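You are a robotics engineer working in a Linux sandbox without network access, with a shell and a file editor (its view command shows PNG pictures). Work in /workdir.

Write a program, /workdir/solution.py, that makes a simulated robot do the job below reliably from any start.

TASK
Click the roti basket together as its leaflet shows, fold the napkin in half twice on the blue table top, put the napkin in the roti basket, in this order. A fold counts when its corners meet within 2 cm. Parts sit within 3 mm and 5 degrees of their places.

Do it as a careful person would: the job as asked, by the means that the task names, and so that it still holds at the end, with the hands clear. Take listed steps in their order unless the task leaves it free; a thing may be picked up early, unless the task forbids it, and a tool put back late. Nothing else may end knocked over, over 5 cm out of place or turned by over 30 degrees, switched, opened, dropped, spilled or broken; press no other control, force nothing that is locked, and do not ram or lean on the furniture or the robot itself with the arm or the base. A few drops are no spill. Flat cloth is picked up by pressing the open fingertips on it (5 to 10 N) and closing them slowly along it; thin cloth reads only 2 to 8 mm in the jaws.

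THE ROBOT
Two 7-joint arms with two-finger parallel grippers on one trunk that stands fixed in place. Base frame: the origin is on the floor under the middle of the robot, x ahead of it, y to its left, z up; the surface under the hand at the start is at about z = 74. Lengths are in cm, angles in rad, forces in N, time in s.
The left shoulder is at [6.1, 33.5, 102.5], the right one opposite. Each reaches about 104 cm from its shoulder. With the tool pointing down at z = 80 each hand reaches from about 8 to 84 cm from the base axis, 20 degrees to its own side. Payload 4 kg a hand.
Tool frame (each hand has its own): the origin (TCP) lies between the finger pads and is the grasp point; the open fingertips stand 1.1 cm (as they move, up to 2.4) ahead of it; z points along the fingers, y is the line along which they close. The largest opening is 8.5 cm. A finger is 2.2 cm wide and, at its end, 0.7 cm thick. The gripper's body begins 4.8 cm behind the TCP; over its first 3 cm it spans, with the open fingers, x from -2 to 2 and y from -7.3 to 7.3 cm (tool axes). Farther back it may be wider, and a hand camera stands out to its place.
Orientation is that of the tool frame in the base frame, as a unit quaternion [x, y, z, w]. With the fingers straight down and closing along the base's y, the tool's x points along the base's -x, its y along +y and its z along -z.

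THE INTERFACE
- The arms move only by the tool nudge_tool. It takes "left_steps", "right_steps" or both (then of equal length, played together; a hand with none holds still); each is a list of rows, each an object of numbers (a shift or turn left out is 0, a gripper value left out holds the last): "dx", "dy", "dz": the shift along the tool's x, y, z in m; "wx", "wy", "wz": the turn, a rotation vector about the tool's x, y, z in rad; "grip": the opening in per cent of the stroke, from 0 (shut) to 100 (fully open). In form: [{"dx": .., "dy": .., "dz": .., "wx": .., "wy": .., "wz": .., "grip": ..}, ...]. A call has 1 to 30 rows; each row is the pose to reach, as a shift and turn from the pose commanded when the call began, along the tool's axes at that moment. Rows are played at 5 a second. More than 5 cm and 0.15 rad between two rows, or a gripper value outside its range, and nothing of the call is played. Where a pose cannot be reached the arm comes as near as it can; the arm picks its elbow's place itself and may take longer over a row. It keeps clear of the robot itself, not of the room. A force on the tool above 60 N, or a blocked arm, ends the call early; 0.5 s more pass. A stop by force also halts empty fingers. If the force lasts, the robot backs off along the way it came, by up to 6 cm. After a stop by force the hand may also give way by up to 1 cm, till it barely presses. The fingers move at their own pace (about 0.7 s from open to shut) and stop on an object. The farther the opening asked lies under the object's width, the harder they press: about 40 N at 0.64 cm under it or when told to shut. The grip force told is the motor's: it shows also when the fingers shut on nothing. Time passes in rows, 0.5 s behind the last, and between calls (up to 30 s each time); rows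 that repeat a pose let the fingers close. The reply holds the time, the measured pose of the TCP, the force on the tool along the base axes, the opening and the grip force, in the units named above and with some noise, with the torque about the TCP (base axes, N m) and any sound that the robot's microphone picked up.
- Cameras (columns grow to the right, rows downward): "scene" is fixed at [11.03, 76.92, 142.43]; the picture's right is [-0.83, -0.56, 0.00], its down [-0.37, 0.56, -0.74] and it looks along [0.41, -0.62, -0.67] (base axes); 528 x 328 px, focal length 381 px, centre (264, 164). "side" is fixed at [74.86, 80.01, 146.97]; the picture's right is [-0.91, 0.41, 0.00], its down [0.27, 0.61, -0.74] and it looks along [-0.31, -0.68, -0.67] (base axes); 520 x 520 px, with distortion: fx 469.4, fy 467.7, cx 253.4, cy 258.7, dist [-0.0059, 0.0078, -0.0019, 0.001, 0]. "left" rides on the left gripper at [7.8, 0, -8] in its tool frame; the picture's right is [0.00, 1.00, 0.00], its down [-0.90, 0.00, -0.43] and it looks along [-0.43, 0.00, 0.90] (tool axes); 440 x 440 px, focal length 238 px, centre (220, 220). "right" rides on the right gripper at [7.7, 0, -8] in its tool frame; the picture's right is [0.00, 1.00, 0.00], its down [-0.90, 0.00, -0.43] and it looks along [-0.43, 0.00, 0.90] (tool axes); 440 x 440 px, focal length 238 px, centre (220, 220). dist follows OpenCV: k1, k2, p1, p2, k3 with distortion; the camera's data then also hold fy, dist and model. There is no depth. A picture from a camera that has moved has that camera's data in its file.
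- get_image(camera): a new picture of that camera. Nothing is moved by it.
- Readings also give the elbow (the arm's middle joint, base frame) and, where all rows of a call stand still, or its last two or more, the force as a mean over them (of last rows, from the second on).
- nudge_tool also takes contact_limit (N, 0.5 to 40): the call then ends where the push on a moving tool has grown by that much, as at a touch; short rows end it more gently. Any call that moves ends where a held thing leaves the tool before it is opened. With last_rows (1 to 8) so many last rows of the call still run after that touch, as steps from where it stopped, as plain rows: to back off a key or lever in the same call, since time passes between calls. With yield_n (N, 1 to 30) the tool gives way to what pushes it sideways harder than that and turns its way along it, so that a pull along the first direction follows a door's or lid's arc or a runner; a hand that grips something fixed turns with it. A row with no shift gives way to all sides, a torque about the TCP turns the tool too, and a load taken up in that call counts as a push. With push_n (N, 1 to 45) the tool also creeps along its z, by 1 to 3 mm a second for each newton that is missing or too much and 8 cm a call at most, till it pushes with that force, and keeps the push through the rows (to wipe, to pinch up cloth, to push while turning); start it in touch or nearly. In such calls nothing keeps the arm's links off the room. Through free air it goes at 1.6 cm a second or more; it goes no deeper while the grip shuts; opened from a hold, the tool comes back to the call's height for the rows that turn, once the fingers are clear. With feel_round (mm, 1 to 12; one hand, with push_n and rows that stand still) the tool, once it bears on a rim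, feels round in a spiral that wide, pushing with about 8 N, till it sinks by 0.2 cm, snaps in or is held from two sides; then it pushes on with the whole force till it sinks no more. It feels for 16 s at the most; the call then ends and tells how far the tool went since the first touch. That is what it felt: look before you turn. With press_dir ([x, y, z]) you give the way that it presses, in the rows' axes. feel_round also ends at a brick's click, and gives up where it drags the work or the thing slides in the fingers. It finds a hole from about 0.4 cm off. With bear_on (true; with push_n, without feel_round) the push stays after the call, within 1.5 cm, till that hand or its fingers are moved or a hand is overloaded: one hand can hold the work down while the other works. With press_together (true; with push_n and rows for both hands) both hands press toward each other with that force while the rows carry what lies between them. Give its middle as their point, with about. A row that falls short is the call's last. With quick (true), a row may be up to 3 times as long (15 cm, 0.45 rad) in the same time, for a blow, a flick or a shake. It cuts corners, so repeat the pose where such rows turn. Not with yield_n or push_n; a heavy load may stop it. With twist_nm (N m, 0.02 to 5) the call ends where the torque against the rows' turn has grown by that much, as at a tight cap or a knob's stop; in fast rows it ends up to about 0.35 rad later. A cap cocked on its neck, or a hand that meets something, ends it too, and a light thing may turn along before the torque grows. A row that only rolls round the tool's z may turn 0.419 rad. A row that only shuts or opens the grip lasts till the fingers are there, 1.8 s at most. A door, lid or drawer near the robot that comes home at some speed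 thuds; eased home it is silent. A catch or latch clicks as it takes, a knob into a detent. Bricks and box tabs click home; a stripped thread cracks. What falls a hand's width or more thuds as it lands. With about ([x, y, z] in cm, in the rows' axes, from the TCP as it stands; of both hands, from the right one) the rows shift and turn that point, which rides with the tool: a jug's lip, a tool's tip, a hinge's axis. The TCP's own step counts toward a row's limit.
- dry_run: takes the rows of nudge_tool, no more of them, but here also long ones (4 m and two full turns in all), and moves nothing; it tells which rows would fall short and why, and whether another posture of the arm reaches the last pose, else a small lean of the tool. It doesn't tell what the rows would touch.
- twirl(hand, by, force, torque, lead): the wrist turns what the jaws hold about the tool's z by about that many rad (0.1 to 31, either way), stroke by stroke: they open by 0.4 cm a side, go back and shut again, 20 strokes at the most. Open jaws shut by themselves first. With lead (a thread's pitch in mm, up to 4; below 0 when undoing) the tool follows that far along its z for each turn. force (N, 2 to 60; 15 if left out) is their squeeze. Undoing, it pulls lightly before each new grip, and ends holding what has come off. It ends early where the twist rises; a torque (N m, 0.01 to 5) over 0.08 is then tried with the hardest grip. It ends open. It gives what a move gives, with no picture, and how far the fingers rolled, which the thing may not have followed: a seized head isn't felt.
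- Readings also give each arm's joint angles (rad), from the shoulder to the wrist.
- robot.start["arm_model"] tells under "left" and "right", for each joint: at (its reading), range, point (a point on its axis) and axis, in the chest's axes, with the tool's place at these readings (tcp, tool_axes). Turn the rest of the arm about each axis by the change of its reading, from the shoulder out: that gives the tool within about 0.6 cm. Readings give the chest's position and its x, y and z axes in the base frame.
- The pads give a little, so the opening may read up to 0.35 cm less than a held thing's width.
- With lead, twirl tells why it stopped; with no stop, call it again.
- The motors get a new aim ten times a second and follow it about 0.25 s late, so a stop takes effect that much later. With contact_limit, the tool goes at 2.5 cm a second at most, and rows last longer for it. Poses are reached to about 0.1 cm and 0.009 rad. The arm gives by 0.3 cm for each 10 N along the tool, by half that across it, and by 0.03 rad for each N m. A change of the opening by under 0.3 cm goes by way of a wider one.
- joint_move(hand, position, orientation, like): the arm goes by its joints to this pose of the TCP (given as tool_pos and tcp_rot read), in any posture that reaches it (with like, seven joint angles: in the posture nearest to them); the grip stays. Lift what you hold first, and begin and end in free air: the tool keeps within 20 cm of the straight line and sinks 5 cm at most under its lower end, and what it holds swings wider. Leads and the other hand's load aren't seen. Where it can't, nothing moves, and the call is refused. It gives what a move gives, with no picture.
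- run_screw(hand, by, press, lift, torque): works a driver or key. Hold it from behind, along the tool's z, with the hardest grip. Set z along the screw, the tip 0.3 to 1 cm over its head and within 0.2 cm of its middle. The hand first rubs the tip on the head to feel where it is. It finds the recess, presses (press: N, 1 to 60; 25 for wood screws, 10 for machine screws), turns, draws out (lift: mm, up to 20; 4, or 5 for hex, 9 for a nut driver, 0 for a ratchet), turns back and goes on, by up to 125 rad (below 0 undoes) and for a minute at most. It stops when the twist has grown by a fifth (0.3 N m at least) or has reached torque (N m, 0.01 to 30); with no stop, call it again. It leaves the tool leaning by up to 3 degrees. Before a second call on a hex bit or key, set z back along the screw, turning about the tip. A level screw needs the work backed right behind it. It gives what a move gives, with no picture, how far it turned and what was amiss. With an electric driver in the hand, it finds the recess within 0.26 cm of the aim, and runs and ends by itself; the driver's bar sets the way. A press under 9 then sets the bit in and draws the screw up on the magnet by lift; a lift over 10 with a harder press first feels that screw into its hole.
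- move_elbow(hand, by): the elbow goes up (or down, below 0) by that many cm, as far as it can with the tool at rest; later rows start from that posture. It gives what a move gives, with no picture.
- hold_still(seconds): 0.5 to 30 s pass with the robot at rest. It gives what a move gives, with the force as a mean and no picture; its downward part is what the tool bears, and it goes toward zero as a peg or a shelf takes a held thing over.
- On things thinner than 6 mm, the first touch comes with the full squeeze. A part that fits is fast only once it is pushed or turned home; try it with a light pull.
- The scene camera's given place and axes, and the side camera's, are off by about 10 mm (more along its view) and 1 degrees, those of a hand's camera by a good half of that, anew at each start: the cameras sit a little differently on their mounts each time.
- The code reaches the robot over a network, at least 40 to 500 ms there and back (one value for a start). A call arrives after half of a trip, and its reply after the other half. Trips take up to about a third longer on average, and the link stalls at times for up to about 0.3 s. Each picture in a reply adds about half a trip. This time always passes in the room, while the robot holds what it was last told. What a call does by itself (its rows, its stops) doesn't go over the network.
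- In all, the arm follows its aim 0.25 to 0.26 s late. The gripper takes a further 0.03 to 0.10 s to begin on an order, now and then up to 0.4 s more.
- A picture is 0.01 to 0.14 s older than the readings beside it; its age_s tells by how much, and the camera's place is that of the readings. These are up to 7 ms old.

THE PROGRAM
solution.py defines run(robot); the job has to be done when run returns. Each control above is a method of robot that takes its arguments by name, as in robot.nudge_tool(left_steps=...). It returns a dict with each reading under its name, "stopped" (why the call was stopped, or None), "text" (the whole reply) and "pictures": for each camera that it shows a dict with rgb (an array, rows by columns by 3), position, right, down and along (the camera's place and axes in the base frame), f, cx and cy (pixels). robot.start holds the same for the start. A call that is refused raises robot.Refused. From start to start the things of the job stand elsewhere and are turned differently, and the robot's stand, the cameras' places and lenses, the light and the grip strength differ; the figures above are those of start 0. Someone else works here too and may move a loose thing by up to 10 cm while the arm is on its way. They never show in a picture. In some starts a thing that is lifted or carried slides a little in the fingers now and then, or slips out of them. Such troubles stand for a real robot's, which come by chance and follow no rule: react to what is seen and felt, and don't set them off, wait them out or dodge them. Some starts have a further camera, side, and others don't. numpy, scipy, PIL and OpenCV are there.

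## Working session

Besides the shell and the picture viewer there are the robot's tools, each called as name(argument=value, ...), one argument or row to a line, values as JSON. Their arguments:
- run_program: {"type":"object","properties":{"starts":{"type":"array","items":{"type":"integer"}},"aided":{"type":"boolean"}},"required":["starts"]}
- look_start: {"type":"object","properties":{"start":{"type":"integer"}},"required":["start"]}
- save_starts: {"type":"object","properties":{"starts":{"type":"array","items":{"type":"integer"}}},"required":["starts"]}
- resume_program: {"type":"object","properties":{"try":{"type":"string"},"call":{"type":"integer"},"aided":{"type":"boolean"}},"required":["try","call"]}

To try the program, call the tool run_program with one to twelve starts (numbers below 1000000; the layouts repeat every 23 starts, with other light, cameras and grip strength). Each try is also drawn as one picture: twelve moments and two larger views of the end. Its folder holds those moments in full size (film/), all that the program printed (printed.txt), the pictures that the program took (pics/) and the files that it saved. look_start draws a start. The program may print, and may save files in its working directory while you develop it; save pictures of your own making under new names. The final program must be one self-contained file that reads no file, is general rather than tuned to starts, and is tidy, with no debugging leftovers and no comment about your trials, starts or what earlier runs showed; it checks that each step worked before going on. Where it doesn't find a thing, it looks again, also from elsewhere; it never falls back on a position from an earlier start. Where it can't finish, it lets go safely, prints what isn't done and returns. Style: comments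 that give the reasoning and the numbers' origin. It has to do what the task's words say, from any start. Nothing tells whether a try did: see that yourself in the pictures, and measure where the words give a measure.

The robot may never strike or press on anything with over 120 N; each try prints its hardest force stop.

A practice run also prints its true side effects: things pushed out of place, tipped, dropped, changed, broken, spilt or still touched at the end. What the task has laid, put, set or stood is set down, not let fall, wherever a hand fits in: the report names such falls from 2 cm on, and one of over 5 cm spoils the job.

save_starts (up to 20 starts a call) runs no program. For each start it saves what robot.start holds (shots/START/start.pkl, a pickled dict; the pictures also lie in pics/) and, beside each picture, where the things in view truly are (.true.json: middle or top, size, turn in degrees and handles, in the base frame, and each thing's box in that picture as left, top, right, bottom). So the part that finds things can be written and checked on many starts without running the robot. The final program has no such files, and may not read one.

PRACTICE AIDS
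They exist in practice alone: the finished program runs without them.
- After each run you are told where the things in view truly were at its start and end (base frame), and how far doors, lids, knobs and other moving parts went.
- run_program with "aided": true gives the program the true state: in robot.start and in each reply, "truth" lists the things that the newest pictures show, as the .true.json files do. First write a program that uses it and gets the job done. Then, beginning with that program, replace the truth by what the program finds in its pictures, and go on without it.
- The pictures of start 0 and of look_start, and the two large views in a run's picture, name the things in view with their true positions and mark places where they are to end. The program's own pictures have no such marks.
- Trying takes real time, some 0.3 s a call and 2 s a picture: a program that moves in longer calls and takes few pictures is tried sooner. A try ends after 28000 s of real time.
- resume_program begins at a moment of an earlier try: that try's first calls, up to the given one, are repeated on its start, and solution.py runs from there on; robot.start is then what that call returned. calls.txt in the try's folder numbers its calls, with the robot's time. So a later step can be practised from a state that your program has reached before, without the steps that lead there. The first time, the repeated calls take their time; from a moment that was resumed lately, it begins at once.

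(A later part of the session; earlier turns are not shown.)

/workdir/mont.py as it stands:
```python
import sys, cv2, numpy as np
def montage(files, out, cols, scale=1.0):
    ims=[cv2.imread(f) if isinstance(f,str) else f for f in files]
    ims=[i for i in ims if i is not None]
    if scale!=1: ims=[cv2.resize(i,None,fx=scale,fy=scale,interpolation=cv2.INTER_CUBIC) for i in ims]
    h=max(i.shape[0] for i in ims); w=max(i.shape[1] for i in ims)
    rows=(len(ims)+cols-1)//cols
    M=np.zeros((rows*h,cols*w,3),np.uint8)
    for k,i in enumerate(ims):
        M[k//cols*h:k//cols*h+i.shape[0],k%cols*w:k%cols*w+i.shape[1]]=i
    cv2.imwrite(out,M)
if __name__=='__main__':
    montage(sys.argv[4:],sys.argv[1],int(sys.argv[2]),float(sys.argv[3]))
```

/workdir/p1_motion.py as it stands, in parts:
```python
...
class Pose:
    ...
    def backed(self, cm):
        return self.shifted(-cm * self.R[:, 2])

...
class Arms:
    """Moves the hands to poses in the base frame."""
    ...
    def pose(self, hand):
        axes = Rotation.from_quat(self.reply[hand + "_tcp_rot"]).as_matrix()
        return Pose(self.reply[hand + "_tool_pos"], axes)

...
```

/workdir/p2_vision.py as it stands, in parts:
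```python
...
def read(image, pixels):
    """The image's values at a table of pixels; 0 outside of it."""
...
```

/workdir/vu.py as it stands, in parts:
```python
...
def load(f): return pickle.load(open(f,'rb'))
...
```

```bash
cd /workdir; grep -n "blocked" -B14 -A14 runs/057_start650/log.txt | cut -c1-260 | head -90; python - <<'E'
import pickle,glob,numpy as np
for f in sorted(glob.glob('runs/057_start650/0[45][0-9]*_r.pkl'))[7:]:
    d=pickle.load(open(f,'rb')); l=d['last']
    print(f[-24:],l['t'],l['right_tool_pos'],l['right_joint angles'],l['right_elbow'],l['stopped'],d['bounds'])
E
```

```text
62-   045 pick trim sup 0.98 moved 0.02 err [ 0.05  0.   -0.06] -0.4 tilt 0.0/0
63-   grip 1.23 37.2
64-   046 held [0.98, 0.98, 0.72, 0.71, 0.98, 0.98, 0.43, 0.42] change [ 0.   -0.    0.   -0.06  0.14  0.  ] err [ 0.08 -0.02 -0.02] 0.2 tilt 0.2/0
65-   046 refine basket sup 0.78/0.78 moved 0.21 err [0.1  0.01 0.05] 0.3 tilt 0.0/0
66-   047 confirm basket sup 0.84 moved 0.01 err [0.11 0.   0.04] 0.4 tilt 0.1/0
67-    ! r 346.4 [ 52.95 -21.37  80.19] F [-2.4, -1.7, 10.7]  ['heard: snap']
68-RES trim #0 OK short -0.06 F [-2.4, -1.7, 10.7] true [0.02 0.03 0.  ] 0 tilt 0
69-== trim   right t 350 cost  2.53 at [ 68. -42.]   30 lean x 17 y 10 cam   30->  91 to [ 73.2 -21.1  79. ]   91 
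70-   049 refine trim sup 1.00/0.91 moved 0.12 err [-0.08 -0.07  0.05] 0.4 tilt 0.0/0
71-   050 refine trim sup 0.00/0.00 moved 0.00 err [7.28 3.08 0.05] 0.4 tilt 0.0/0
72-a trim is not where it was; looking again
73-   051 fallen1 trim at [ 68. -42.] [(0.98, [63.1, -48.7, 75.0], 31, 2)] 
74-   054 fallen3 trim at [ 63. -49.] [(0.93, [63.2, -48.7, 75.0], 30, 2)] [([52.9, -21.3, 78.3], -89.0, 0), ([63.3, -48.4, 74.6], 30.0, 0)]
75-== trim   right t 375 cost  2.55 at [ 63.2 -48.7]   30 lean x 15 y  9 cam   30->  91 to [ 73.2 -21.1  79. ]   91 
76:    ! r 380.7 [ 59.24 -50.2   90.79] F [1.3, -0.5, -0.3] stopped in row 7 (right hand): the arm was blocked; the commanded pose is now the measured []
77-   felt [  1.1   -0.69 -14.49]
78-Traceback (most recent call last):
79-  File "solution.py", line 2268, in pipeline
80-    try: st()
81-         ~~^^
82-  File "solution.py", line 2267, in <lambda>
83-    for st in (scene.first_look,lambda:A.install(GRIDS),lambda:A.install(TRIMS),lambda:A.move_basket(places(scene)[1]),lambda:A.install(HANDLES),lambda:(F.fold(places(scene)[0]),last(F))):
84-                                                               ~~~~~~~~~^^^^^^^
85-  File "solution.py", line 1647, in install
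86-    self.bring(handled, pose, plan, seats)
87-    ~~~~~~~~~~^^^^^^^^^^^^^^^^^^^^^^^^^^^^
88-  File "solution.py", line 1565, in bring
89-    self.feel_for(part, pose, plan)
90-    ~~~~~~~~~~~~~^^^^^^^^^^^^^^^^^^
91-  File "solution.py", line 2115, in <lambda>
92-    old=getattr(cls,name); setattr(cls,name,lambda s,*a,**k:f(old,s,*a,**k))
93-                                                            ~^^^^^^^^^^^^^^
94-  File "solution.py", line 2171, in _
95-    try: return old(s,part,pose,plan)
96-                ~~~^^^^^^^^^^^^^^^^^^
97-  File "solution.py", line 1333, in feel_for
98-    arms.travel(hand, tool.backed(8), gape)
99-    ~~~~~~~~~~~^^^^^^^^^^^^^^^^^^^^^^^^^^^^
100-  File "solution.py", line 315, in travel
101-    self.fail(hand)
102-    ~~~~~~~~~^^^^^^
103-  File "solution.py", line 289, in fail
104-    raise Trouble(f"the {hand} hand did not get there: {why}")
105:<run_path>.Trouble: the right hand did not get there: stopped in row 7 (right hand): the arm was blocked; the commanded pose is now the measured one
106:FAIL the right hand did not get there: stopped in row 7 (right hand): the arm was blocked; the commanded pose is now the measured one
107:    ! r 384.1 [ 58.88 -49.78  92.45] F [-0.5, 0.0, 0.6] stopped in row 3 (right hand): the arm was blocked; the commanded pose is now the measured []
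108:the right hand did not get there: stopped in row 3 (right hand): the arm was blocked; the commanded pose is now the measured one
109-   056 refine basket sup 0.93/0.80 moved 0.11 err [ 0.11 -0.04  0.04] 0.2 tilt 0.0/0
110-   057 refine basket sup 0.94/0.93 moved 0.00 err [ 0.11 -0.04  0.04] 0.2 tilt 0.1/0
111-   058 refine basket sup 0.94/0.93 moved 0.07 err [ 0.12  0.06 -0.02] 0.2 tilt 0.2/0
112-== handle left  t 412 cost  1.74 at [73.1 37.3]    3 lean x 34 y 22 cam  -13-> -66 to [ 66.4 -25.   82. ]  -50 
113-   059 refine handle sup 0.68/0.66 moved 0.44 err [-0.06  0.08  0.03] 0.2 tilt 0.0/0
114-   060 refine handle sup 0.70/0.70 moved 0.05 err [-0.06  0.08 -0.03] 0.2 tilt 0.0/0
115-   061 pick handle sup 0.72 moved 0.13 err [-0.09  0.22 -0.02] 0.5 tilt 1.7/2
116-   grip 0.98 36.6
117-   062 held [0.95, 0.92, 0.49, 0.78, 0.7, 0.68, 0.07, 0.17] change [ 0.   -0.02  0.06 -0.01 -1.18 -0.75] err [-0.14  0.16 -0.12] 0.5 tilt 2.3/2
118-   062 refine basket sup 0.99/0.75 moved 0.26 err [-0.03 -0.12  0.1 ] 0.3 tilt 0.1/0
119-   063 confirm basket sup 0.99 moved 0.04 err [-0.   -0.11  0.09] 0.4 tilt 0.1/0
120-    ! l 449.6 [ 65.31 -24.4   82.95] F [1.1, 0.3, 5.3]  ['heard: snap']
121-RES handle #0 OK short -0.11 F [1.1, 0.3, 5.3] true [0.09 0.02 0.  ] -1 tilt 0
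122-== handle left  t 454 cost  2.05 at [72.7 44.3]    3 lean x 36 y-18 cam   19-> -33 to [ 49.7 -38.8  82.2]  -50 
tart650/047_insert_r.pkl 341.0 [53.07, -21.54, 81.73] [0.145, 0.693, -0.143, 1.677, 0.126, 0.787, 1.25] [32.17, -29.79, 134.75] None (np.float64(40.0), np.float64(-58.5))
57_start650/048_in_r.pkl 346.4 [52.95, -21.37, 80.19] [0.154, 0.716, -0.136, 1.695, 0.134, 0.742, 1.236] [33.54, -29.37, 134.47] None (np.float64(40.0), np.float64(-58.5))
rt650/049_approach_r.pkl 355.4 [65.21, -43.64, 84.3] [-0.346, 0.745, -0.058, 1.52, -0.354, 0.674, 1.093] [32.88, -43.23, 133.24] None (np.float64(40.0), np.float64(-58.5))
rt650/050_approach_r.pkl 360.0 [66.67, -42.91, 78.97] [-0.335, 0.852, -0.077, 1.506, -0.363, 0.576, 1.107] [35.63, -44.01, 130.01] None (np.float64(40.0), np.float64(-58.5))
t650/051_look_down_r.pkl 366.1 [61.41, -42.07, 92.14] [-0.042, 0.607, 0.23, 1.445, -0.199, 0.974, 0.321] [30.08, -34.63, 136.94] None (np.float64(40.0), np.float64(-58.5))
t650/052_look_down_r.pkl 369.7 [58.97, -42.25, 89.08] [-0.054, 0.595, 0.216, 1.581, -0.208, 0.85, 0.351] [29.52, -34.95, 137.1] None (np.float64(40.0), np.float64(-58.5))
t650/053_look_down_r.pkl 372.5 [49.5, -44.51, 89.08] [-0.119, 0.431, 0.237, 1.881, -0.223, 0.721, 0.483] [23.55, -35.62, 140.6] None (np.float64(40.0), np.float64(-58.5))
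t650/054_look_down_r.pkl 375.2 [58.9, -44.41, 88.94] [-0.084, 0.606, 0.234, 1.566, -0.218, 0.859, 0.398] [29.7, -35.56, 136.78] None (np.float64(40.0), np.float64(-58.5))
_start650/055_felt_r.pkl 380.7 [59.24, -50.2, 90.79] [-0.595, 0.609, -0.227, 1.548, -0.166, 0.81, 1.072] [25.59, -46.98, 137.14] stopped in row 7 (right hand): the arm was blocked; the commanded pose is now the measured one (np.float64(40.0), np.float64(-58.5))
rt650/056_approach_r.pkl 387.2 [63.33, -31.53, 85.82] [0.192, 0.803, 0.321, 1.295, -0.258, 1.089, 0.171] [35.76, -27.64, 131.21] None (np.float64(40.0), np.float64(-58.5))
rt650/057_approach_r.pkl 392.0 [63.26, -31.3, 80.35] [0.185, 0.873, 0.297, 1.346, -0.274, 0.969, 0.192] [37.89, -27.39, 129.32] None (np.float64(40.0), np.float64(-58.5))
50/058_move_basket_r.pkl 412.2 [50.4, -38.57, 87.17] [0.279, 0.572, 0.602, 1.787, -0.401, 0.902, -0.375] [28.34, -27.44, 137.53] None (np.float64(40.0), np.float64(-58.5))
```

```bash
cd /workdir; cat p3_scene.py; cat l11.py; cat lab.py tr.py | head -80
```

```text
# --------------------------------------------------------------------- scene

# How far a thing that stands on the table may be off its presumed pose.
STANDING = np.array([1, 1, 0.05, 0.12, 0.12, 5])
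CROSS = [(0, 0), (-1, 0), (1, 0), (0, -1), (0, 1)]

# Places to look from: hand, x from the table's near edge, y from the robot's
# middle, height, and the tool's heading and lean. A lean of 25 degrees points
# the camera straight down.
LOOKOUTS = [("right", 9, -28, 112, 0, 32), ("left", 9, 22, 112, 0, 32),
            ("right", -2, -36, 108, 0, 24), ("left", -2, 36, 108, 0, 24),
            ("right", 24, -38, 102, -10, 35), ("left", 18, 40, 102, 10, 32),
            ("right", 18, -12, 104, 10, 32), ("right", 10, -46, 102, -20, 28)]


def aligned(pose, like):
    """Basket and parts look the same after half a turn."""
    return pose @ flat(0, 0, 180, 0) if pose.R[:, 0] @ like.R[:, 0] < 0 else pose


def distance(a, b):
    return np.linalg.norm((a.p - b.p)[:2])


def overlap(shape, pose, other_shape, other_pose, margin=0.0):
    """The area that two things share on the table, the first one widened."""
    def outline(shape, pose, margin):
        corners = shape.box[[0, 2, 6, 4]]
        return pose.point(corners + margin * np.sign(corners))[:, :2].astype(np.float32)

    return cv2.intersectConvexConvex(outline(shape, pose, margin),
                                     outline(other_shape, other_pose, 0))[0]


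def gripper(opening):
    """Points on the fingers, and on the camera and the box opposite it."""
    backs, gap = np.arange(0, 11.0), opening / 2
    widths = np.interp(backs, (0, 3.7, 4.9, 8.6), (gap + 0.7, gap + 1.2, gap + 3.2, 6.6))
    sides = [spread((-1.2, 1.2), (-y, y), TIP - back) for back, y in zip(backs, widths)]
    housing = [spread((-5.9, 0, 5, 10.1), (-4.5, 0, 4.5), -back) for back in (7.5, 13)]
    return np.vstack(sides + housing)


class Scene:
    """Where the things are, as last seen."""

    def __init__(self, arms):
        self.arms = arms
        self.mount = dict.fromkeys(HANDS, small_pose(np.zeros(6)))
        self.near_edge = self.right_end = None
        self.loose = {shape: [] for shape in
                      (BASKET, GRID, TRIM, HANDLE, LYING, HOLDER, NAPKIN, LEAFLET)}
        self.seated = []    # (shape, pose in the basket's frame)

    @property
    def basket(self):
        return self.loose[BASKET][0]

    def look(self, hand):
        arms = self.arms
        time.sleep(0.3)     # a picture is up to 0.14 s old, and the arm still settles
        picture = arms.robot.get_image(camera=hand)["pictures"][hand]
        return View(picture, self.mount[hand], arms.pose(hand), arms.opening(hand))

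    def park(self, hand):
        """Clear of the other hand's work and of the room's wall, which is just
        past the table's right end. The wrist stays well ahead: with the upper
        arm upright, the shoulder can flip over."""
        rest = Pose([42, 54, 105], down(30))
        if hand == "right":
            rest = Pose([28, max(self.right_end + 17, -52), 107], down(0, -25))
        if np.linalg.norm(self.arms.pose(hand).p - rest.p) > 2:
            self.arms.travel(hand, rest, grip=STROKE)

    def clear_way_for(self, hand):
        self.park(HANDS[1 - HANDS.index(hand)])

    def look_down(self, hand, point, height, alone=True):
        """A view from straight above the point, which shows well over the fingers;
        or from farther ahead or back, if the arm needs that. The other hand is
        parked first if this one is to be `alone`."""
        x, y = point[0], max(point[1], self.right_end + 14)
        options = []
        for ahead in (0, 5, -5, 10, -10, 15):
            axes = down(0, 8 - np.degrees(np.arctan2(ahead, height)))
            options.append(Pose([x + ahead, y, TABLE + height] - axes @ CAMERA, axes))
        goal = min(options, key=lambda pose: max(0.8, self.arms.strain(hand, pose)))
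        if alone:
            self.clear_way_for(hand)
        self.arms.travel(hand, goal, STROKE)
        return self.look(hand)

    def sightings(self, view, shape, middle, half, share=1.0):
        """Poses of loose things of this shape in the view, with their scores.
        `share` of such a thing has to show."""
        found, least = [], share * shape.sure[0]
        for score, pose in search(view, shape, middle, half, count=3) if shape.marks else ():
            support = 0.0
            if score >= least and shape.bodies:
                pose, support = fit(view, shape, pose, STANDING)
            if score >= least and support >= shape.sure[1] and self.on_table(view, shape, pose):
                found.append((score + support, pose))
        return found

    def on_table(self, view, shape, pose):
        """What is in the basket or printed on the leaflet is no loose thing."""
        x, y, _ = pose.p
        front = 30 if shape is LEAFLET else 0   # the leaflet stands behind the work
        if not (front < x - self.near_edge < 68 and 0 < y - self.right_end < 125):
            return False
        sight = pose.p + np.outer(np.linspace(0, 1, 40), view.camera.p - pose.p)
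        skip = [s for s in self.loose if s is shape or s not in (BASKET, LEAFLET)]
        return self.clearance(sight, skip) > 0

    def survey(self, wanted):
        """Looks from one place after another till it has found as many things
        of each shape as `wanted` says."""
        found = {shape: [] for shape in wanted}
        for number, (hand, x, y, z, side, lean) in enumerate(LOOKOUTS):
            self.clear_way_for(hand)
            # Nearer than 44 cm the upper arm would lean back and could swing
            # into the wall; the hand then stays ahead and looks back.
            ahead = max(0, 44 - self.near_edge - x)
            place = [self.near_edge + x + ahead, max(y, self.right_end + 16), z]
            self.arms.travel(hand, Pose(place, down(side, lean - 1.2 * ahead)), STROKE)
            view = self.look(hand)
            middle = view.cast(view.centre - (0, 50), TABLE)
            for shape, count in wanted.items():
                found[shape] += self.sightings(view, shape, middle, 38)
                poses = []
                for _, pose in sorted(found[shape], key=lambda f: -f[0]):
                    if all(overlap(shape, pose, shape, other, 0.5) < 3 for other in poses):
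                        poses.append(pose)
                found[shape] = [f for f in found[shape] if f[1] in poses]
                like = (self.loose[shape] + poses)[:1]
                if poses:
                    self.loose[shape] = [aligned(pose, *like) for pose in poses[:count]]
            # A leaflet that the first looks miss is far from the work.
            missing = [shape.name for shape, count in wanted.items()
                       if len(found[shape]) < count and (shape is not LEAFLET or number < 1)]
            if not missing:
                return
        raise Trouble("not found: " + ", ".join(missing))

    def fallen_in(self, views, shape, middle, half, share=1.0):
        """Poses, the likeliest first, of a part that lies on the table, in the
        basket or on its rim, and that is none of those known."""
        known = [pose.p for other, pose in self.things() if other.name == shape.name]
        elsewhere = [other for other in self.loose if other is not LEAFLET]

        def is_new(pose):
            pixel = views[0].project(pose.p)
            gaps = [np.linalg.norm(views[0].cast(pixel, p[2]) - p) for p in known]
            return min([*gaps, self.clearance(pose.p[None], elsewhere)]) > 1.3

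        def unknown(found):
            return sorted((f for f in found if is_new(f[1])), key=lambda f: -f[0])

        level = unknown([found for floor in (0, 1.8, 3.6) for found in
                         search(views[0], shape, middle, half, 3, TABLE + floor)])
        poses = []
        for score, pose in unknown([settle(views, shape, pose) for _, pose in level[:6]]):
            if score > share * shape.sure[0] and all(distance(pose, p) > 4 for p in poses):
                poses.append(pose)
        return poses

    def find_fallen(self, shape, places):
        """Looks for a part over these places and then over the rest of the table.
        One view tells where it may be; three from near by tell how it lies."""
        rest = spread(self.near_edge + np.array([12, 32]), np.arange(self.right_end + 18, 60, 24))
        visited = []
        for place in [*places, *sorted(rest, key=lambda p: np.linalg.norm(p - places[0]))]:
            if any(np.linalg.norm((place - other)[:2]) < 8 for other in visited):
                continue
            visited.append(place)
            hand = "left" if place[1] > 0 else "right"
            view = self.look_down(hand, place, 27)
            for guess in self.fallen_in([view], shape, place, 18, 0.7)[:2]:
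                views = [self.look_down(hand, guess.p + 7 * heading(way), 24)
                         for way in (70, 180, 290)]
                for pose in self.fallen_in(views, shape, guess.p, 5):
                    return pose
        return None

    def first_look(self):
        """Finds the table and the napkin, calibrates both hand cameras on the
        napkin, and then finds all other things."""
        for hand, y in zip(HANDS, (28, -28)):
            self.arms.unwind(hand, Pose([40, y, 112], down(0, 25)))
        self.near_edge, self.right_end = table_bounds([self.look(hand) for hand in HANDS])
        self.survey({NAPKIN: 1})
        for hand in HANDS:
            self.calibrate(hand)
        self.survey({LEAFLET: 1, BASKET: 1, NAPKIN: 1, HOLDER: 1, GRID: 2, TRIM: 2})
        self.loose[HANDLE] = self.slots()

    def slots(self):
        """Where the handles stand in their holder."""
        return [self.loose[HOLDER][0] @ flat(0, y, 0, HANDLE.rest - HOLDER.rest)
                for y in (-3.5, 3.5)]

    def forget(self, pose):
        for poses in self.loose.values():
            poses[:] = [other for other in poses if other is not pose]

    def calibrate(self, hand):
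        arms, own = self.arms, 1 if hand == "left" else -1
        self.clear_way_for(hand)
        for shift in (0, -4):
            middle, views = self.loose[NAPKIN][0].p, []
            for side, lean, away in ((0, 15, 36), (-90, 25, 24), (-40, 0, 22),
                                     (20, -10, 22), (90, 0, 24)):
                axes = down(own * side, lean)
                back = axes @ (CAMERA + away * SIGHT)
                options = [Pose(middle - back + (shift - 3, own * y, 0), axes)
                           for y in range(4, 17, 3)]
                goal = min(options, key=lambda pose: max(arms.strain(hand, pose), 0.8))
                (arms.go if views else arms.travel)(hand, goal, grip=STROKE)
                views.append(self.look(hand))
            mount = fit_mount(views, middle)
            if mount:
                self.mount[hand] = mount
                return
            self.survey({NAPKIN: 1})
        raise Trouble(f"the {hand} hand's camera could not be calibrated")

    def confirm(self, view, shape, expected):
        """Checks a thing that has just been measured; what is left to correct is
        the error of one short move of the arm."""
        freedom = [0.05, 0.05, 0.02, 0.05, 0.05, 0.25]
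        pose, support = fit(view, shape, expected, freedom, reaches=(4, 2))
        if support < 0.6 * shape.sure[1]:
            raise Mishap(f"a {shape.name} is not where it was")
        return pose

    def refine(self, view, shape, expected, *sighted):
        """Measures a loose thing where it is expected, and notes its pose. From
        near by, a few mm put its edges out of a fit's reach; so there are five."""
        starts = [flat(*pose.p[:2], pose.yaw, TABLE + shape.rest) @ flat(x, y, 0, 0)
                  for pose in (*sighted, expected) for x, y in 0.45 * np.array(CROSS)]
        pose, support = max((fit(view, shape, start, STANDING) for start in starts),
                            key=lambda f: f[1])
        # A grid that is one row of holes off fits half, and so does a trim
        # that is shifted along itself.
        if support < (0.55 if shape in (GRID, TRIM) else shape.sure[1]):
            raise Mishap(f"a {shape.name} is not where it was")
        self.loose[shape] = [pose] + [p for p in self.loose[shape] if p is not expected]
        return pose

    def locate(self, view, shape, expected):
        """The same for a thing that somebody may have moved by up to 10 cm."""
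        others = [pose for pose in self.loose[shape] if pose is not expected]
        found = self.sightings(view, shape, expected.p, 11, 0.6 if shape is BASKET else 1)
        found = [(score, pose) for score, pose in found
                 if all(distance(pose, other) > 3 for other in others)]
        found.sort(key=lambda f: -f[0])
        return self.refine(view, shape, expected, *(aligned(p, expected) for _, p in found[:1]))

    def hide_seated(self, view):
        """Seated trims and handles cover edges of the basket."""
        for shape, seat in self.seated:
            if shape is not GRID:
                view.hide(shape.bodies, self.basket @ seat)
        return view

    def locate_basket(self, view):
        return self.locate(self.hide_seated(view), BASKET, self.basket)

    def things(self):
        for shape, poses in self.loose.items():
            yield from ((shape, pose) for pose in poses)
        yield from ((shape, self.basket @ seat) for shape, seat in self.seated)

    def clearance(self, points, skip=()):
        """The least gap from the points to the room's wall and to the things,
        but for the shapes and poses in `skip`. The basket counts as solid."""
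        gap = points[:, 1].min() - self.right_end
        for shape, pose in self.things():
            if shape is NAPKIN or shape in skip or pose in skip:
                continue
            x, y, z = pose.local(points).T
            across = 0.81 * y + 0.59 * z if shape is LEAFLET else abs(y) - shape.half[1]
            gap = min(gap, np.max([abs(x) - shape.half[0], across, z - shape.top], 0).min())
        return gap

    def room(self, tool, points, skip):
        """The clearance of points on a tool, which may be inside the basket."""
        if abs(self.basket.local(tool.point([0, 0, TIP]))[:2]).max() > 9.6:
            return self.clearance(tool.point(points), skip)
        x, y, z = self.basket.local(tool.point(points)).T
        inside = np.maximum(9.8 - np.maximum(abs(x), abs(y)), z - BASKET.top).min()
        return min(inside, self.clearance(tool.point(points), (*skip, BASKET, GRID)))
def run(robot):
    start_log(); pipeline(robot,lambda F:(state(F,'flat'),F.put_in(),state(F,'end')))
LAY=[0,2,4,5,7,8,11,12,14,15,16,19]
def truth_nap(s):
    r=s.arms.robot.get_image(camera='scene'); t=[t for t in r['truth'] if t['name']=='napkin']
    if not t: r=s.arms.robot.get_image(camera='right'); t=[t for t in r['truth'] if t['name']=='napkin']
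    D.pic=r; return t[0]
def state(s,tag,pic=False):
    t=truth_nap(s); c=np.array(t['own_corners']); K=np.array(t['corners']); r=unit((c.mean(0)-K.mean(0))*[1,1,0]); tg=np.cross(UP,r); e=(c[1:]-c[0])
    if pic: D.n+=1; cv2.imwrite(f"{D.n:03d}_{tag}.png",list(D.pic['pictures'].values())[0]['rgb'][...,::-1])
    d=max(np.linalg.norm(a-b) for a in c for b in c)
    print(f"ST {tag:6s} max {d:.1f} t",(e@tg).round(1),'r',(e@r).round(1),'z',(c[:,2]-74).round(1),'top',t.get('top_z'),'op',s.arms.opening('right'),'dir',round(azimuth(r)),'mid',K.mean(0)[:2].round(1)); return c,K
def lab_fold(robot):
    start_log(); scene=Scene(Arms(robot)); F=Folding(scene); a=scene.arms
    for hand,y in zip(HANDS,(28,-28)): a.unwind(hand,Pose([40,y,112],down(0,25)))
    scene.near_edge,scene.right_end=table_bounds([scene.look(h) for h in HANDS]); scene.survey({NAPKIN:1}); scene.calibrate('right')
    m=scene.loose[NAPKIN][0].p; crease=np.array([max(m[0]-14,scene.near_edge+6),max(m[1],-4),74.])
    F.fold(crease); return scene,F,a,crease
def resume(robot):
    import glob,fcntl
    start_log()
    with open(f'/workdir/q{D.start}.txt','r+') as f:
        fcntl.flock(f,fcntl.LOCK_EX); L=f.read().splitlines(); f.seek(0); f.truncate(); f.write(''.join(l+'\n' for l in L[1:]))
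    V=eval(L[0]); print('VAR',V)
    recs=[pickle.load(open(f,'rb')) for f in sorted(glob.glob(f"/workdir/runs/{V['run']:03d}_start{D.start}/*.pkl"))]
    st=pickle.load(open(f'/workdir/shots/{D.start%23}/start.pkl','rb')); r=robot.nudge_tool(right_steps=[{}])
    class R: pass
    p=R(); p.start=st; a=Arms(p); a.robot=robot; a.reply=r; a.aim={h:a.pose(h) for h in HANDS}
    d=[x for x in recs if x['last']['t']>=r['t']-2][0]; s=Scene(a); SH={x.name:x for x in s.loose}; s.near_edge,s.right_end=d['bounds']
    for n,v in d['loose'].items(): s.loose[SH[n]]=[Pose(*x) for x in v]
    s.seated=[(SH[n],Pose(*x)) for n,x in d['seated']]
    for x in recs: s.mount[x['cam']]=Pose(*x['mount'])
    return s,Folding(s),a,V
def trace(F,tag):
    r=F.arms.robot.get_image(camera='scene'); D.n+=1; cv2.imwrite(f"{D.n:03d}_tr.png",r['pictures']['scene']['rgb'][...,::-1])
    t=([t for t in r['truth'] if t['name']=='napkin'] or [truth_nap(F)])[0]; c=np.array(t['own_corners']); tip=F.arms.pose('right').point([0,0,TIP]); r=unit((c.mean(0)-tip)*[1,1,0]); tg=np.cross(UP,r); e=c[1:]-c[0]
    print(f"TR {tag:>6} max {max(np.linalg.norm(a-b) for a in c for b in c):.1f} t",(e@tg).round(1),'r',(e@r).round(1),'z',(c[:,2]-74).round(1),'az',round(azimuth(r)),f"L {np.linalg.norm(c[0]-tip):.1f}")
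def transfer(F,V):
    scene,arms,hand,g=F.scene,F.arms,'right',V.get; print('VAR',V); state(F,'flat')
    scene.locate(scene.hide_seated(scene.look_down(hand,scene.basket.p,30)),BASKET,scene.basket)
    F.retried(F.scoop)
    start=at_height(arms.pose(hand).point([0,0,TIP]),TABLE); first,last=45,90+g('skew',-32)+wrap(scene.basket.yaw,180); end=g('end',-7.2)
    S=[end,end+3.5,0,4,8,12,18]
    prof=lambda key,default:(lambda s:float(np.interp(s,S,np.broadcast_to(g(key,default),7))))
    z,lat,lean,roll,tw=prof('z',[3.7,6.3,8.6,11,11,11,11]),prof('lat',0.5),prof('lean',0),prof('roll',0),prof('tw',0)
    tool=lambda p,z,trail=last,lean=0,roll=0:tips_at(p+z*UP,turn(heading(trail),roll)@down(trail-90,lean,trail))
    before=lambda s:at_height(scene.basket.p,TABLE)+s*heading(last)+lat(s)*heading(last+90)
    at=lambda s:tool(before(s),z(s),last+tw(s),lean(s),roll(s))
    arms.go(hand,tool(start-DIAGONAL,2.5,first,10),tool((start+before(18))/2,min(8,z(18)-1.5),(first+2*last)/3,5+lean(18)/2,roll(18)/2),at(18),step=1.2)
    trace(F,'18')
    for ss in g('stops',((14,),(12,10),(8,),(6,),(4,),(2,),(0,),(-2,end+3.5),(end,))):
        arms.go(hand,*map(at,ss),step=g('step',0.7)); trace(F,f'{ss[-1]:.0f}')
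    P=arms.pose(hand); arms.play({hand:[P]*2},grip=2.5); arms.go(hand,P.backed(3),tool(before(-3),16),step=1)
    state(F,'end'); F.check_inside()
def pipeline(robot,last):
    start_log(); scene=Scene(Arms(robot)); A,F=Assembly(scene),Folding(scene)
    for st in (scene.first_look,lambda:A.install(GRIDS),lambda:A.install(TRIMS),lambda:A.move_basket(places(scene)[1]),lambda:A.install(HANDLES),lambda:(F.fold(places(scene)[0]),last(F))):
        try: st()
        except Exception as e:
            traceback.print_exc(file=sys.stdout); print('FAIL',e)
            try: withdraw(scene)
            except Exception: traceback.print_exc(file=sys.stdout)
    withdraw(scene); final(scene); print('DONE',scene.arms.reply['t'])
def final(scene):
    T={}
    for cam in('scene','left','right'):
        r=scene.arms.robot.get_image(camera=cam)
        for t in r.get('truth') or []:
            if 'centre' in t: T[t['name'],tuple(t['centre'])]=t
    B=[t for t in T.values() if t['name']=='roti basket']
    for part in(GRIDS,TRIMS,HANDLES):
        for t in T.values():
            if B and t['name']==NAME[part.shape.name]:
                e=min(((tpose(B[0])@seat).inverse()@tpose(t) for seat in part.seats),key=lambda e:np.linalg.norm(e.p)); print('FINAL',part.shape.name,e.p,round(wrap(e.yaw,180)),t['tilt'])
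```

```bash
cd /workdir; grep -n "NAP\|EDGE\|SIDES\|ST \|napkin\|UNMOVED" runs/057_start661/log.txt | cut -c1-220
```

```text
1:   003 sight napkin [(0.92, [62.1, -7.3], 0), (0.58, [96.9, -13.3], 90)]
8:   014 sight napkin [(1.01, [62.5, -7.6], 3)]
14:   015 sight napkin [(0.96, [62.9, -8.0], 0)]
90:== napkin [62.06 -7.38 74.1 ] [61.89  3.6  74.1 ] [ 62.71 -19.44  74.1 ] err [-0.07  0.2  -0.03] [ 0.44 -3.95  0.  ] [-0.09  3.26 -0.05]
91:UNMOVED 3870 0.8855376344965689
92:NAP pinch 405.8 [[48.3, 7.5, 74.1], [49.4, -22.8, 74.1], [76.2, -22.2, 74.2], [74.3, 7.9, 74.1]] top 75.5 d [26.   26.81 30.32 30.16 40.75 39.53] op [0.2, 0.19]
93:NAP carry 409.9 [[65.5, 17.5, 77.7], [67.0, -12.5, 77.6], [68.0, -12.5, 77.4], [67.6, 15.5, 78.0]] top 92.5 d [ 2.92  1.02 30.04 28.01 30.11 28.01] op [0.2, 0.19]
94:NAP carry 420.9 [[57.0, 18.3, 74.1], [59.2, -11.9, 74.1], [59.7, -12.7, 74.2], [57.4, 17.2, 74.2]] top 76.1 d [ 1.17  0.95 30.28 29.99 31.12 29.16] op [0.2, 0.19]
95:SIDES [15.43 31.34]
96:NAP fold1 433.2 [[57.0, 18.2, 74.1], [59.3, -12.0, 74.1], [59.7, -12.9, 74.2], [57.6, 17.0, 74.2]] top 76.8 d [ 1.35  0.99 30.29 29.97 31.22 29.05] op [8.52, 0.19]
97:NAP carry 440.9 [[57.0, 18.2, 74.1], [62.1, 12.4, 74.2], [61.9, 14.5, 74.1], [57.6, 17.3, 74.1]] top 79.2 d [1.08 2.11 7.72 5.13 6.14 6.65] op [8.52, 0.19]
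98:NAP carry 442.9 [[57.0, 18.2, 74.1], [60.4, 15.2, 74.2], [59.9, 17.1, 74.1], [57.5, 17.6, 74.1]] top 77.9 d [0.78 1.97 4.54 2.45 3.1  3.77] op [8.52, 0.19]
99:EDGE 175.5 0.02 15.52
100:NAP carry 444.4 [[57.0, 18.2, 74.1], [60.3, 15.5, 74.3], [59.8, 17.4, 74.1], [57.5, 17.7, 74.1]] top 77.9 d [0.71 1.97 4.27 2.32 2.91 3.57] op [8.52, 0.19]
101:EDGE 176.5 0.02 15.52
102:NAP carry 445.8 [[57.0, 18.2, 74.1], [60.0, 15.8, 74.3], [59.4, 17.6, 74.1], [57.4, 17.8, 74.1]] top 77.9 d [0.57 1.91 3.85 2.01 2.47 3.29] op [8.52, 0.19]
103:EDGE 177.5 0.03 15.52
104:NAP carry 447.3 [[57.0, 18.2, 74.1], [59.8, 16.0, 74.3], [59.2, 17.8, 74.1], [57.4, 17.8, 74.1]] top 77.9 d [0.57 1.91 3.57 1.8  2.24 3.01] op [8.52, 0.19]
105:EDGE 178.5 0.05 15.52
106:NAP carry 448.7 [[56.9, 18.3, 74.1], [59.6, 16.2, 74.3], [59.0, 18.0, 74.1], [57.3, 17.9, 74.1]] top 77.9 d [0.57 1.91 3.43 1.7  2.12 2.87] op [8.52, 0.19]
107:EDGE 179.5 0.06 15.52
108:NAP fold2 461.7 [[55.5, 18.7, 74.1], [58.0, 16.9, 74.4], [57.6, 18.6, 74.1], [55.9, 18.4, 74.1]] top 77.6 d [0.5  1.77 3.1  1.71 2.1  2.6 ] op [8.52, 0.0]
109:SIDES [15.83 17.58]
110:ST flat   max 3.1 t [-3.1 -1.7 -0.5] r [0.1 1.2 0. ] z [0.1 0.4 0.1 0.1] top 77.6 op 8.5 dir 53 mid [51.2 10.9]
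112:NAP pinch 486.4 [[55.3, 18.8, 74.1], [57.4, 16.9, 74.4], [57.1, 18.3, 74.2], [55.6, 18.5, 74.1]] top 76.8 d [0.42 1.45 2.85 1.52 1.87 2.43] op [8.52, 0.63]
113:NAP carry 487.7 [[54.0, 18.5, 74.1], [56.0, 16.7, 74.4], [55.5, 18.0, 74.2], [54.2, 18.1, 74.1]] top 79.0 d [0.45 1.41 2.71 1.31 1.58 2.3 ] op [8.52, 0.51]
114:NAP carry 493.9 [[50.9, -17.3, 74.1], [53.3, -16.2, 74.3], [52.1, -16.1, 74.2], [51.4, -17.2, 74.1]] top 86.5 d [0.51 1.21 2.65 1.31 1.7  2.16] op [8.52, 0.48]
115:NAP carry 496.0 [[51.4, -21.0, 74.1], [53.8, -19.9, 74.3], [52.5, -19.8, 74.2], [51.8, -20.9, 74.1]] top 86.4 d [0.41 1.31 2.65 1.31 1.63 2.24] op [8.52, 0.48]
116:NAP carry 498.2 [[51.0, -23.8, 74.1], [52.8, -22.4, 74.3], [51.7, -22.7, 74.2], [51.4, -23.6, 74.1]] top 86.4 d [0.45 1.14 2.29 0.95 1.31 1.85] op [8.52, 0.54]
117:NAP carry 499.8 [[51.6, -24.5, 74.1], [53.2, -23.1, 74.1], [52.2, -23.4, 74.1], [51.9, -24.2, 74.1]] top 86.6 d [0.42 1.04 2.13 0.85 1.25 1.7 ] op [8.52, 0.54]
118:NAP carry 501.3 [[52.4, -25.1, 74.1], [54.0, -23.7, 74.2], [53.1, -24.0, 74.1], [52.8, -24.8, 74.1]] top 86.5 d [0.5  0.95 2.13 0.85 1.3  1.63] op [8.52, 0.54]
119:NAP carry 502.9 [[53.7, -26.5, 74.1], [54.9, -25.2, 74.9], [54.0, -25.6, 74.1], [54.0, -26.3, 74.3]] top 86.5 d [0.41 1.27 1.94 0.73 0.95 1.54] op [8.52, 0.54]
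120:NAP carry 504.6 [[53.6, -26.3, 76.3], [55.1, -25.2, 77.4], [54.1, -25.4, 76.4], [53.8, -26.1, 76.6]] top 85.3 d [0.41 1.43 2.16 0.79 1.03 1.77] op [8.52, 0.54]
121:NAP carry 506.4 [[54.4, -31.7, 78.1], [55.9, -30.5, 79.1], [55.2, -31.1, 79.3], [54.7, -31.6, 78.3]] top 84.1 d [0.37 0.94 2.17 1.22 1.56 1.81] op [8.52, 0.5]
122:NAP carry 508.1 [[54.1, -32.0, 77.8], [55.5, -30.9, 78.7], [54.7, -31.5, 79.0], [54.4, -31.8, 78.0]] top 83.3 d [0.41 1.04 1.99 1.09 1.43 1.58] op [8.52, 0.5]
123:NAP carry 509.9 [[53.6, -31.9, 76.8], [55.2, -31.1, 77.8], [54.4, -31.7, 78.2], [53.8, -31.6, 77.0]] top 82.5 d [0.41 1.08 2.05 1.35 1.62 1.69] op [8.52, 0.5]
124:NAP carry 512.4 [[54.2, -33.0, 75.3], [56.2, -32.2, 75.7], [54.7, -32.1, 75.4], [54.5, -32.8, 75.3]] top 80.2 d [0.36 1.53 2.19 0.73 1.03 1.85] op [8.52, 0.5]
126:ST end    max 2.5 t [-2.4 -0.8 -0.4] r [-0.2  0.6  0. ] z [1.3 1.7 1.4 1.3] top 79.2 op 8.5 dir 115 mid [ 58.4 -39.9]
```

```bash
cd /workdir; cat vu.py; cat runs/057_start650/printed.txt | tail -5; ls runs/057_start650/film; python - <<'E'
import pickle,numpy as np
exec(open('p1_motion.py').read())
st=pickle.load(open('shots/6/start.pkl','rb'))
class R: start=st
a=Arms(R); print(a.hand_length,a.upper_arm,a.forearm,a.shoulder)
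d=pickle.load(open('runs/057_start650/055_felt_r.pkl','rb')); a.reply=d['last']; P=a.pose('right'); print(P.p,P.R.round(2),P.backed(a.hand_length).p)
d=pickle.load(open('runs/057_start650/049_approach_r.pkl','rb')); a.reply=d['last']; P=a.pose('right'); print(P.p,P.R.round(2),P.backed(a.hand_length).p)
E
```

```text
# offline prelude for pkl files of dev2.py
import itertools,glob,pickle,sys,time,os
for f in('p1_motion.py','p2_vision.py','p3_scene.py','p4_basket.py','p5_cloth.py'): exec(open(f).read())
np.set_printoptions(precision=2,suppress=True,linewidth=200)
from mont import montage
def load(f): return pickle.load(open(f,'rb'))
SH={s.name:s for s in(BASKET,GRID,TRIM,HANDLE,HOLDER,NAPKIN,LEAFLET)}
NAME={'basket':'roti basket','grid':'steam grid','trim':'rim trim','handle':'basket handle'}
def tpose(t):
    n=t['name']; x,y,z=t['centre']
    dy,dz={'steam grid':(90,-0.05),'rim trim':(0,0.65),'basket handle':(90,2.05),'roti basket':(0,-2.25)}[n]
    return flat(x,y,t['yaw']+dy,z+dz)
def tru(d,name): return [t for t in d['truth'] if t['name']==name and 'centre' in t]
def tool_of(d): h=d['cam']; return Pose(d['last'][h+'_tool_pos'],Rotation.from_quat(d['last'][h+'_tcp_rot']).as_matrix())
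def mk(d): return View(d['pic'],Pose(*d['mount']),tool_of(d),d['last'][d['cam']+'_opening'])
def V(r,s,n):
    f=sorted(glob.glob(f'runs/{r:03d}_start{s}/{n:03d}_*.pkl' if isinstance(n,int) else f'runs/{r:03d}_start{s}/*{n}*.pkl'))[0]; d=load(f); return mk(d),d
def nums(P): return np.r_[P.p,np.degrees(Rotation.from_matrix(P.R).as_rotvec())]
def err(P,T): e=T.inverse()@P; return np.r_[e.p,wrap(e.yaw,180)]
def big(v,z=2): return cv2.resize(v.rgb[...,::-1].astype(np.uint8),None,fx=z,fy=z,interpolation=cv2.INTER_CUBIC)
def overlay(v,z=2,crop=None,im=None):
    im=big(v,z) if im is None else im; px,out,off,w,g,_=v.last
    for p,o,f,ww,gg in zip(px,out,off,w,g):
        q=(p+(f+gg)*o+.5)*z-.5; cv2.circle(im,tuple(int(x) for x in np.round(q)),1,(0,200,0) if ww>.5 and abs(gg)<1 else (255,0,255) if ww>.5 else (0,255,255),-1)
    return im if crop is None else im[crop[1]*z:crop[3]*z,crop[0]*z:crop[2]*z]
class FA:
    pass
def scene_of(d):
    s=Scene(FA()); s.near_edge,s.right_end=d['bounds']
    for n,v in d['loose'].items(): s.loose[SH[n]]=[Pose(*x) for x in v]
    s.seated=[(SH[n],Pose(*x)) for n,x in d['seated']]
    return s
def heldpose(r,s,n):
    for f in sorted(glob.glob(f'runs/{r:03d}_start{s}/*_insert_*.pkl'))[::-1]:
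        if int(os.path.basename(f)[:3])<=n and "held" in load(f):
            h=load(f)['held']; return SH[h[0]],Pose(*h[2])
00_0s.png
01_61s.png
02_126s.png
03_226s.png
04_350s.png
05_566s.png
06_613s.png
07_635s.png
08_671s.png
09_683s.png
10_693s.png
11_708s.png
30.95000807754337 42.08428923006779 31.442846563248686 {'left': array([  6.  ,  33.55, 102.47]), 'right': array([  5.89, -33.51, 102.47])}
[ 59.24 -50.2   90.79] [[ 0.81  0.52  0.27]
 [ 0.5  -0.86  0.15]
 [ 0.31  0.02 -0.95]] [ 50.81454745 -54.78753324 120.21565697]
[ 65.21 -43.64  84.3 ] [[ 0.81  0.51  0.29]
 [ 0.48 -0.86  0.17]
 [ 0.34 -0.   -0.94]] [ 56.17847452 -48.99552053 113.41448003]
```

```bash
cd /workdir; ls runs/057_start650/pics | head -5; python mont.py v.png 3 1 runs/057_start650/054_look_down_r.png runs/057_start650/055_felt_r.png runs/057_start650/073_pinch.png; ls shots/6/pics
```

```text
000_left.json
000_left.png
000_right.json
000_right.png
000_scene.json
000_left.json
000_left.png
000_left.true.json
000_right.json
000_right.png
000_right.true.json
000_scene.json
000_scene.png
000_scene.true.json
000_side.json
000_side.png
000_side.true.json
```

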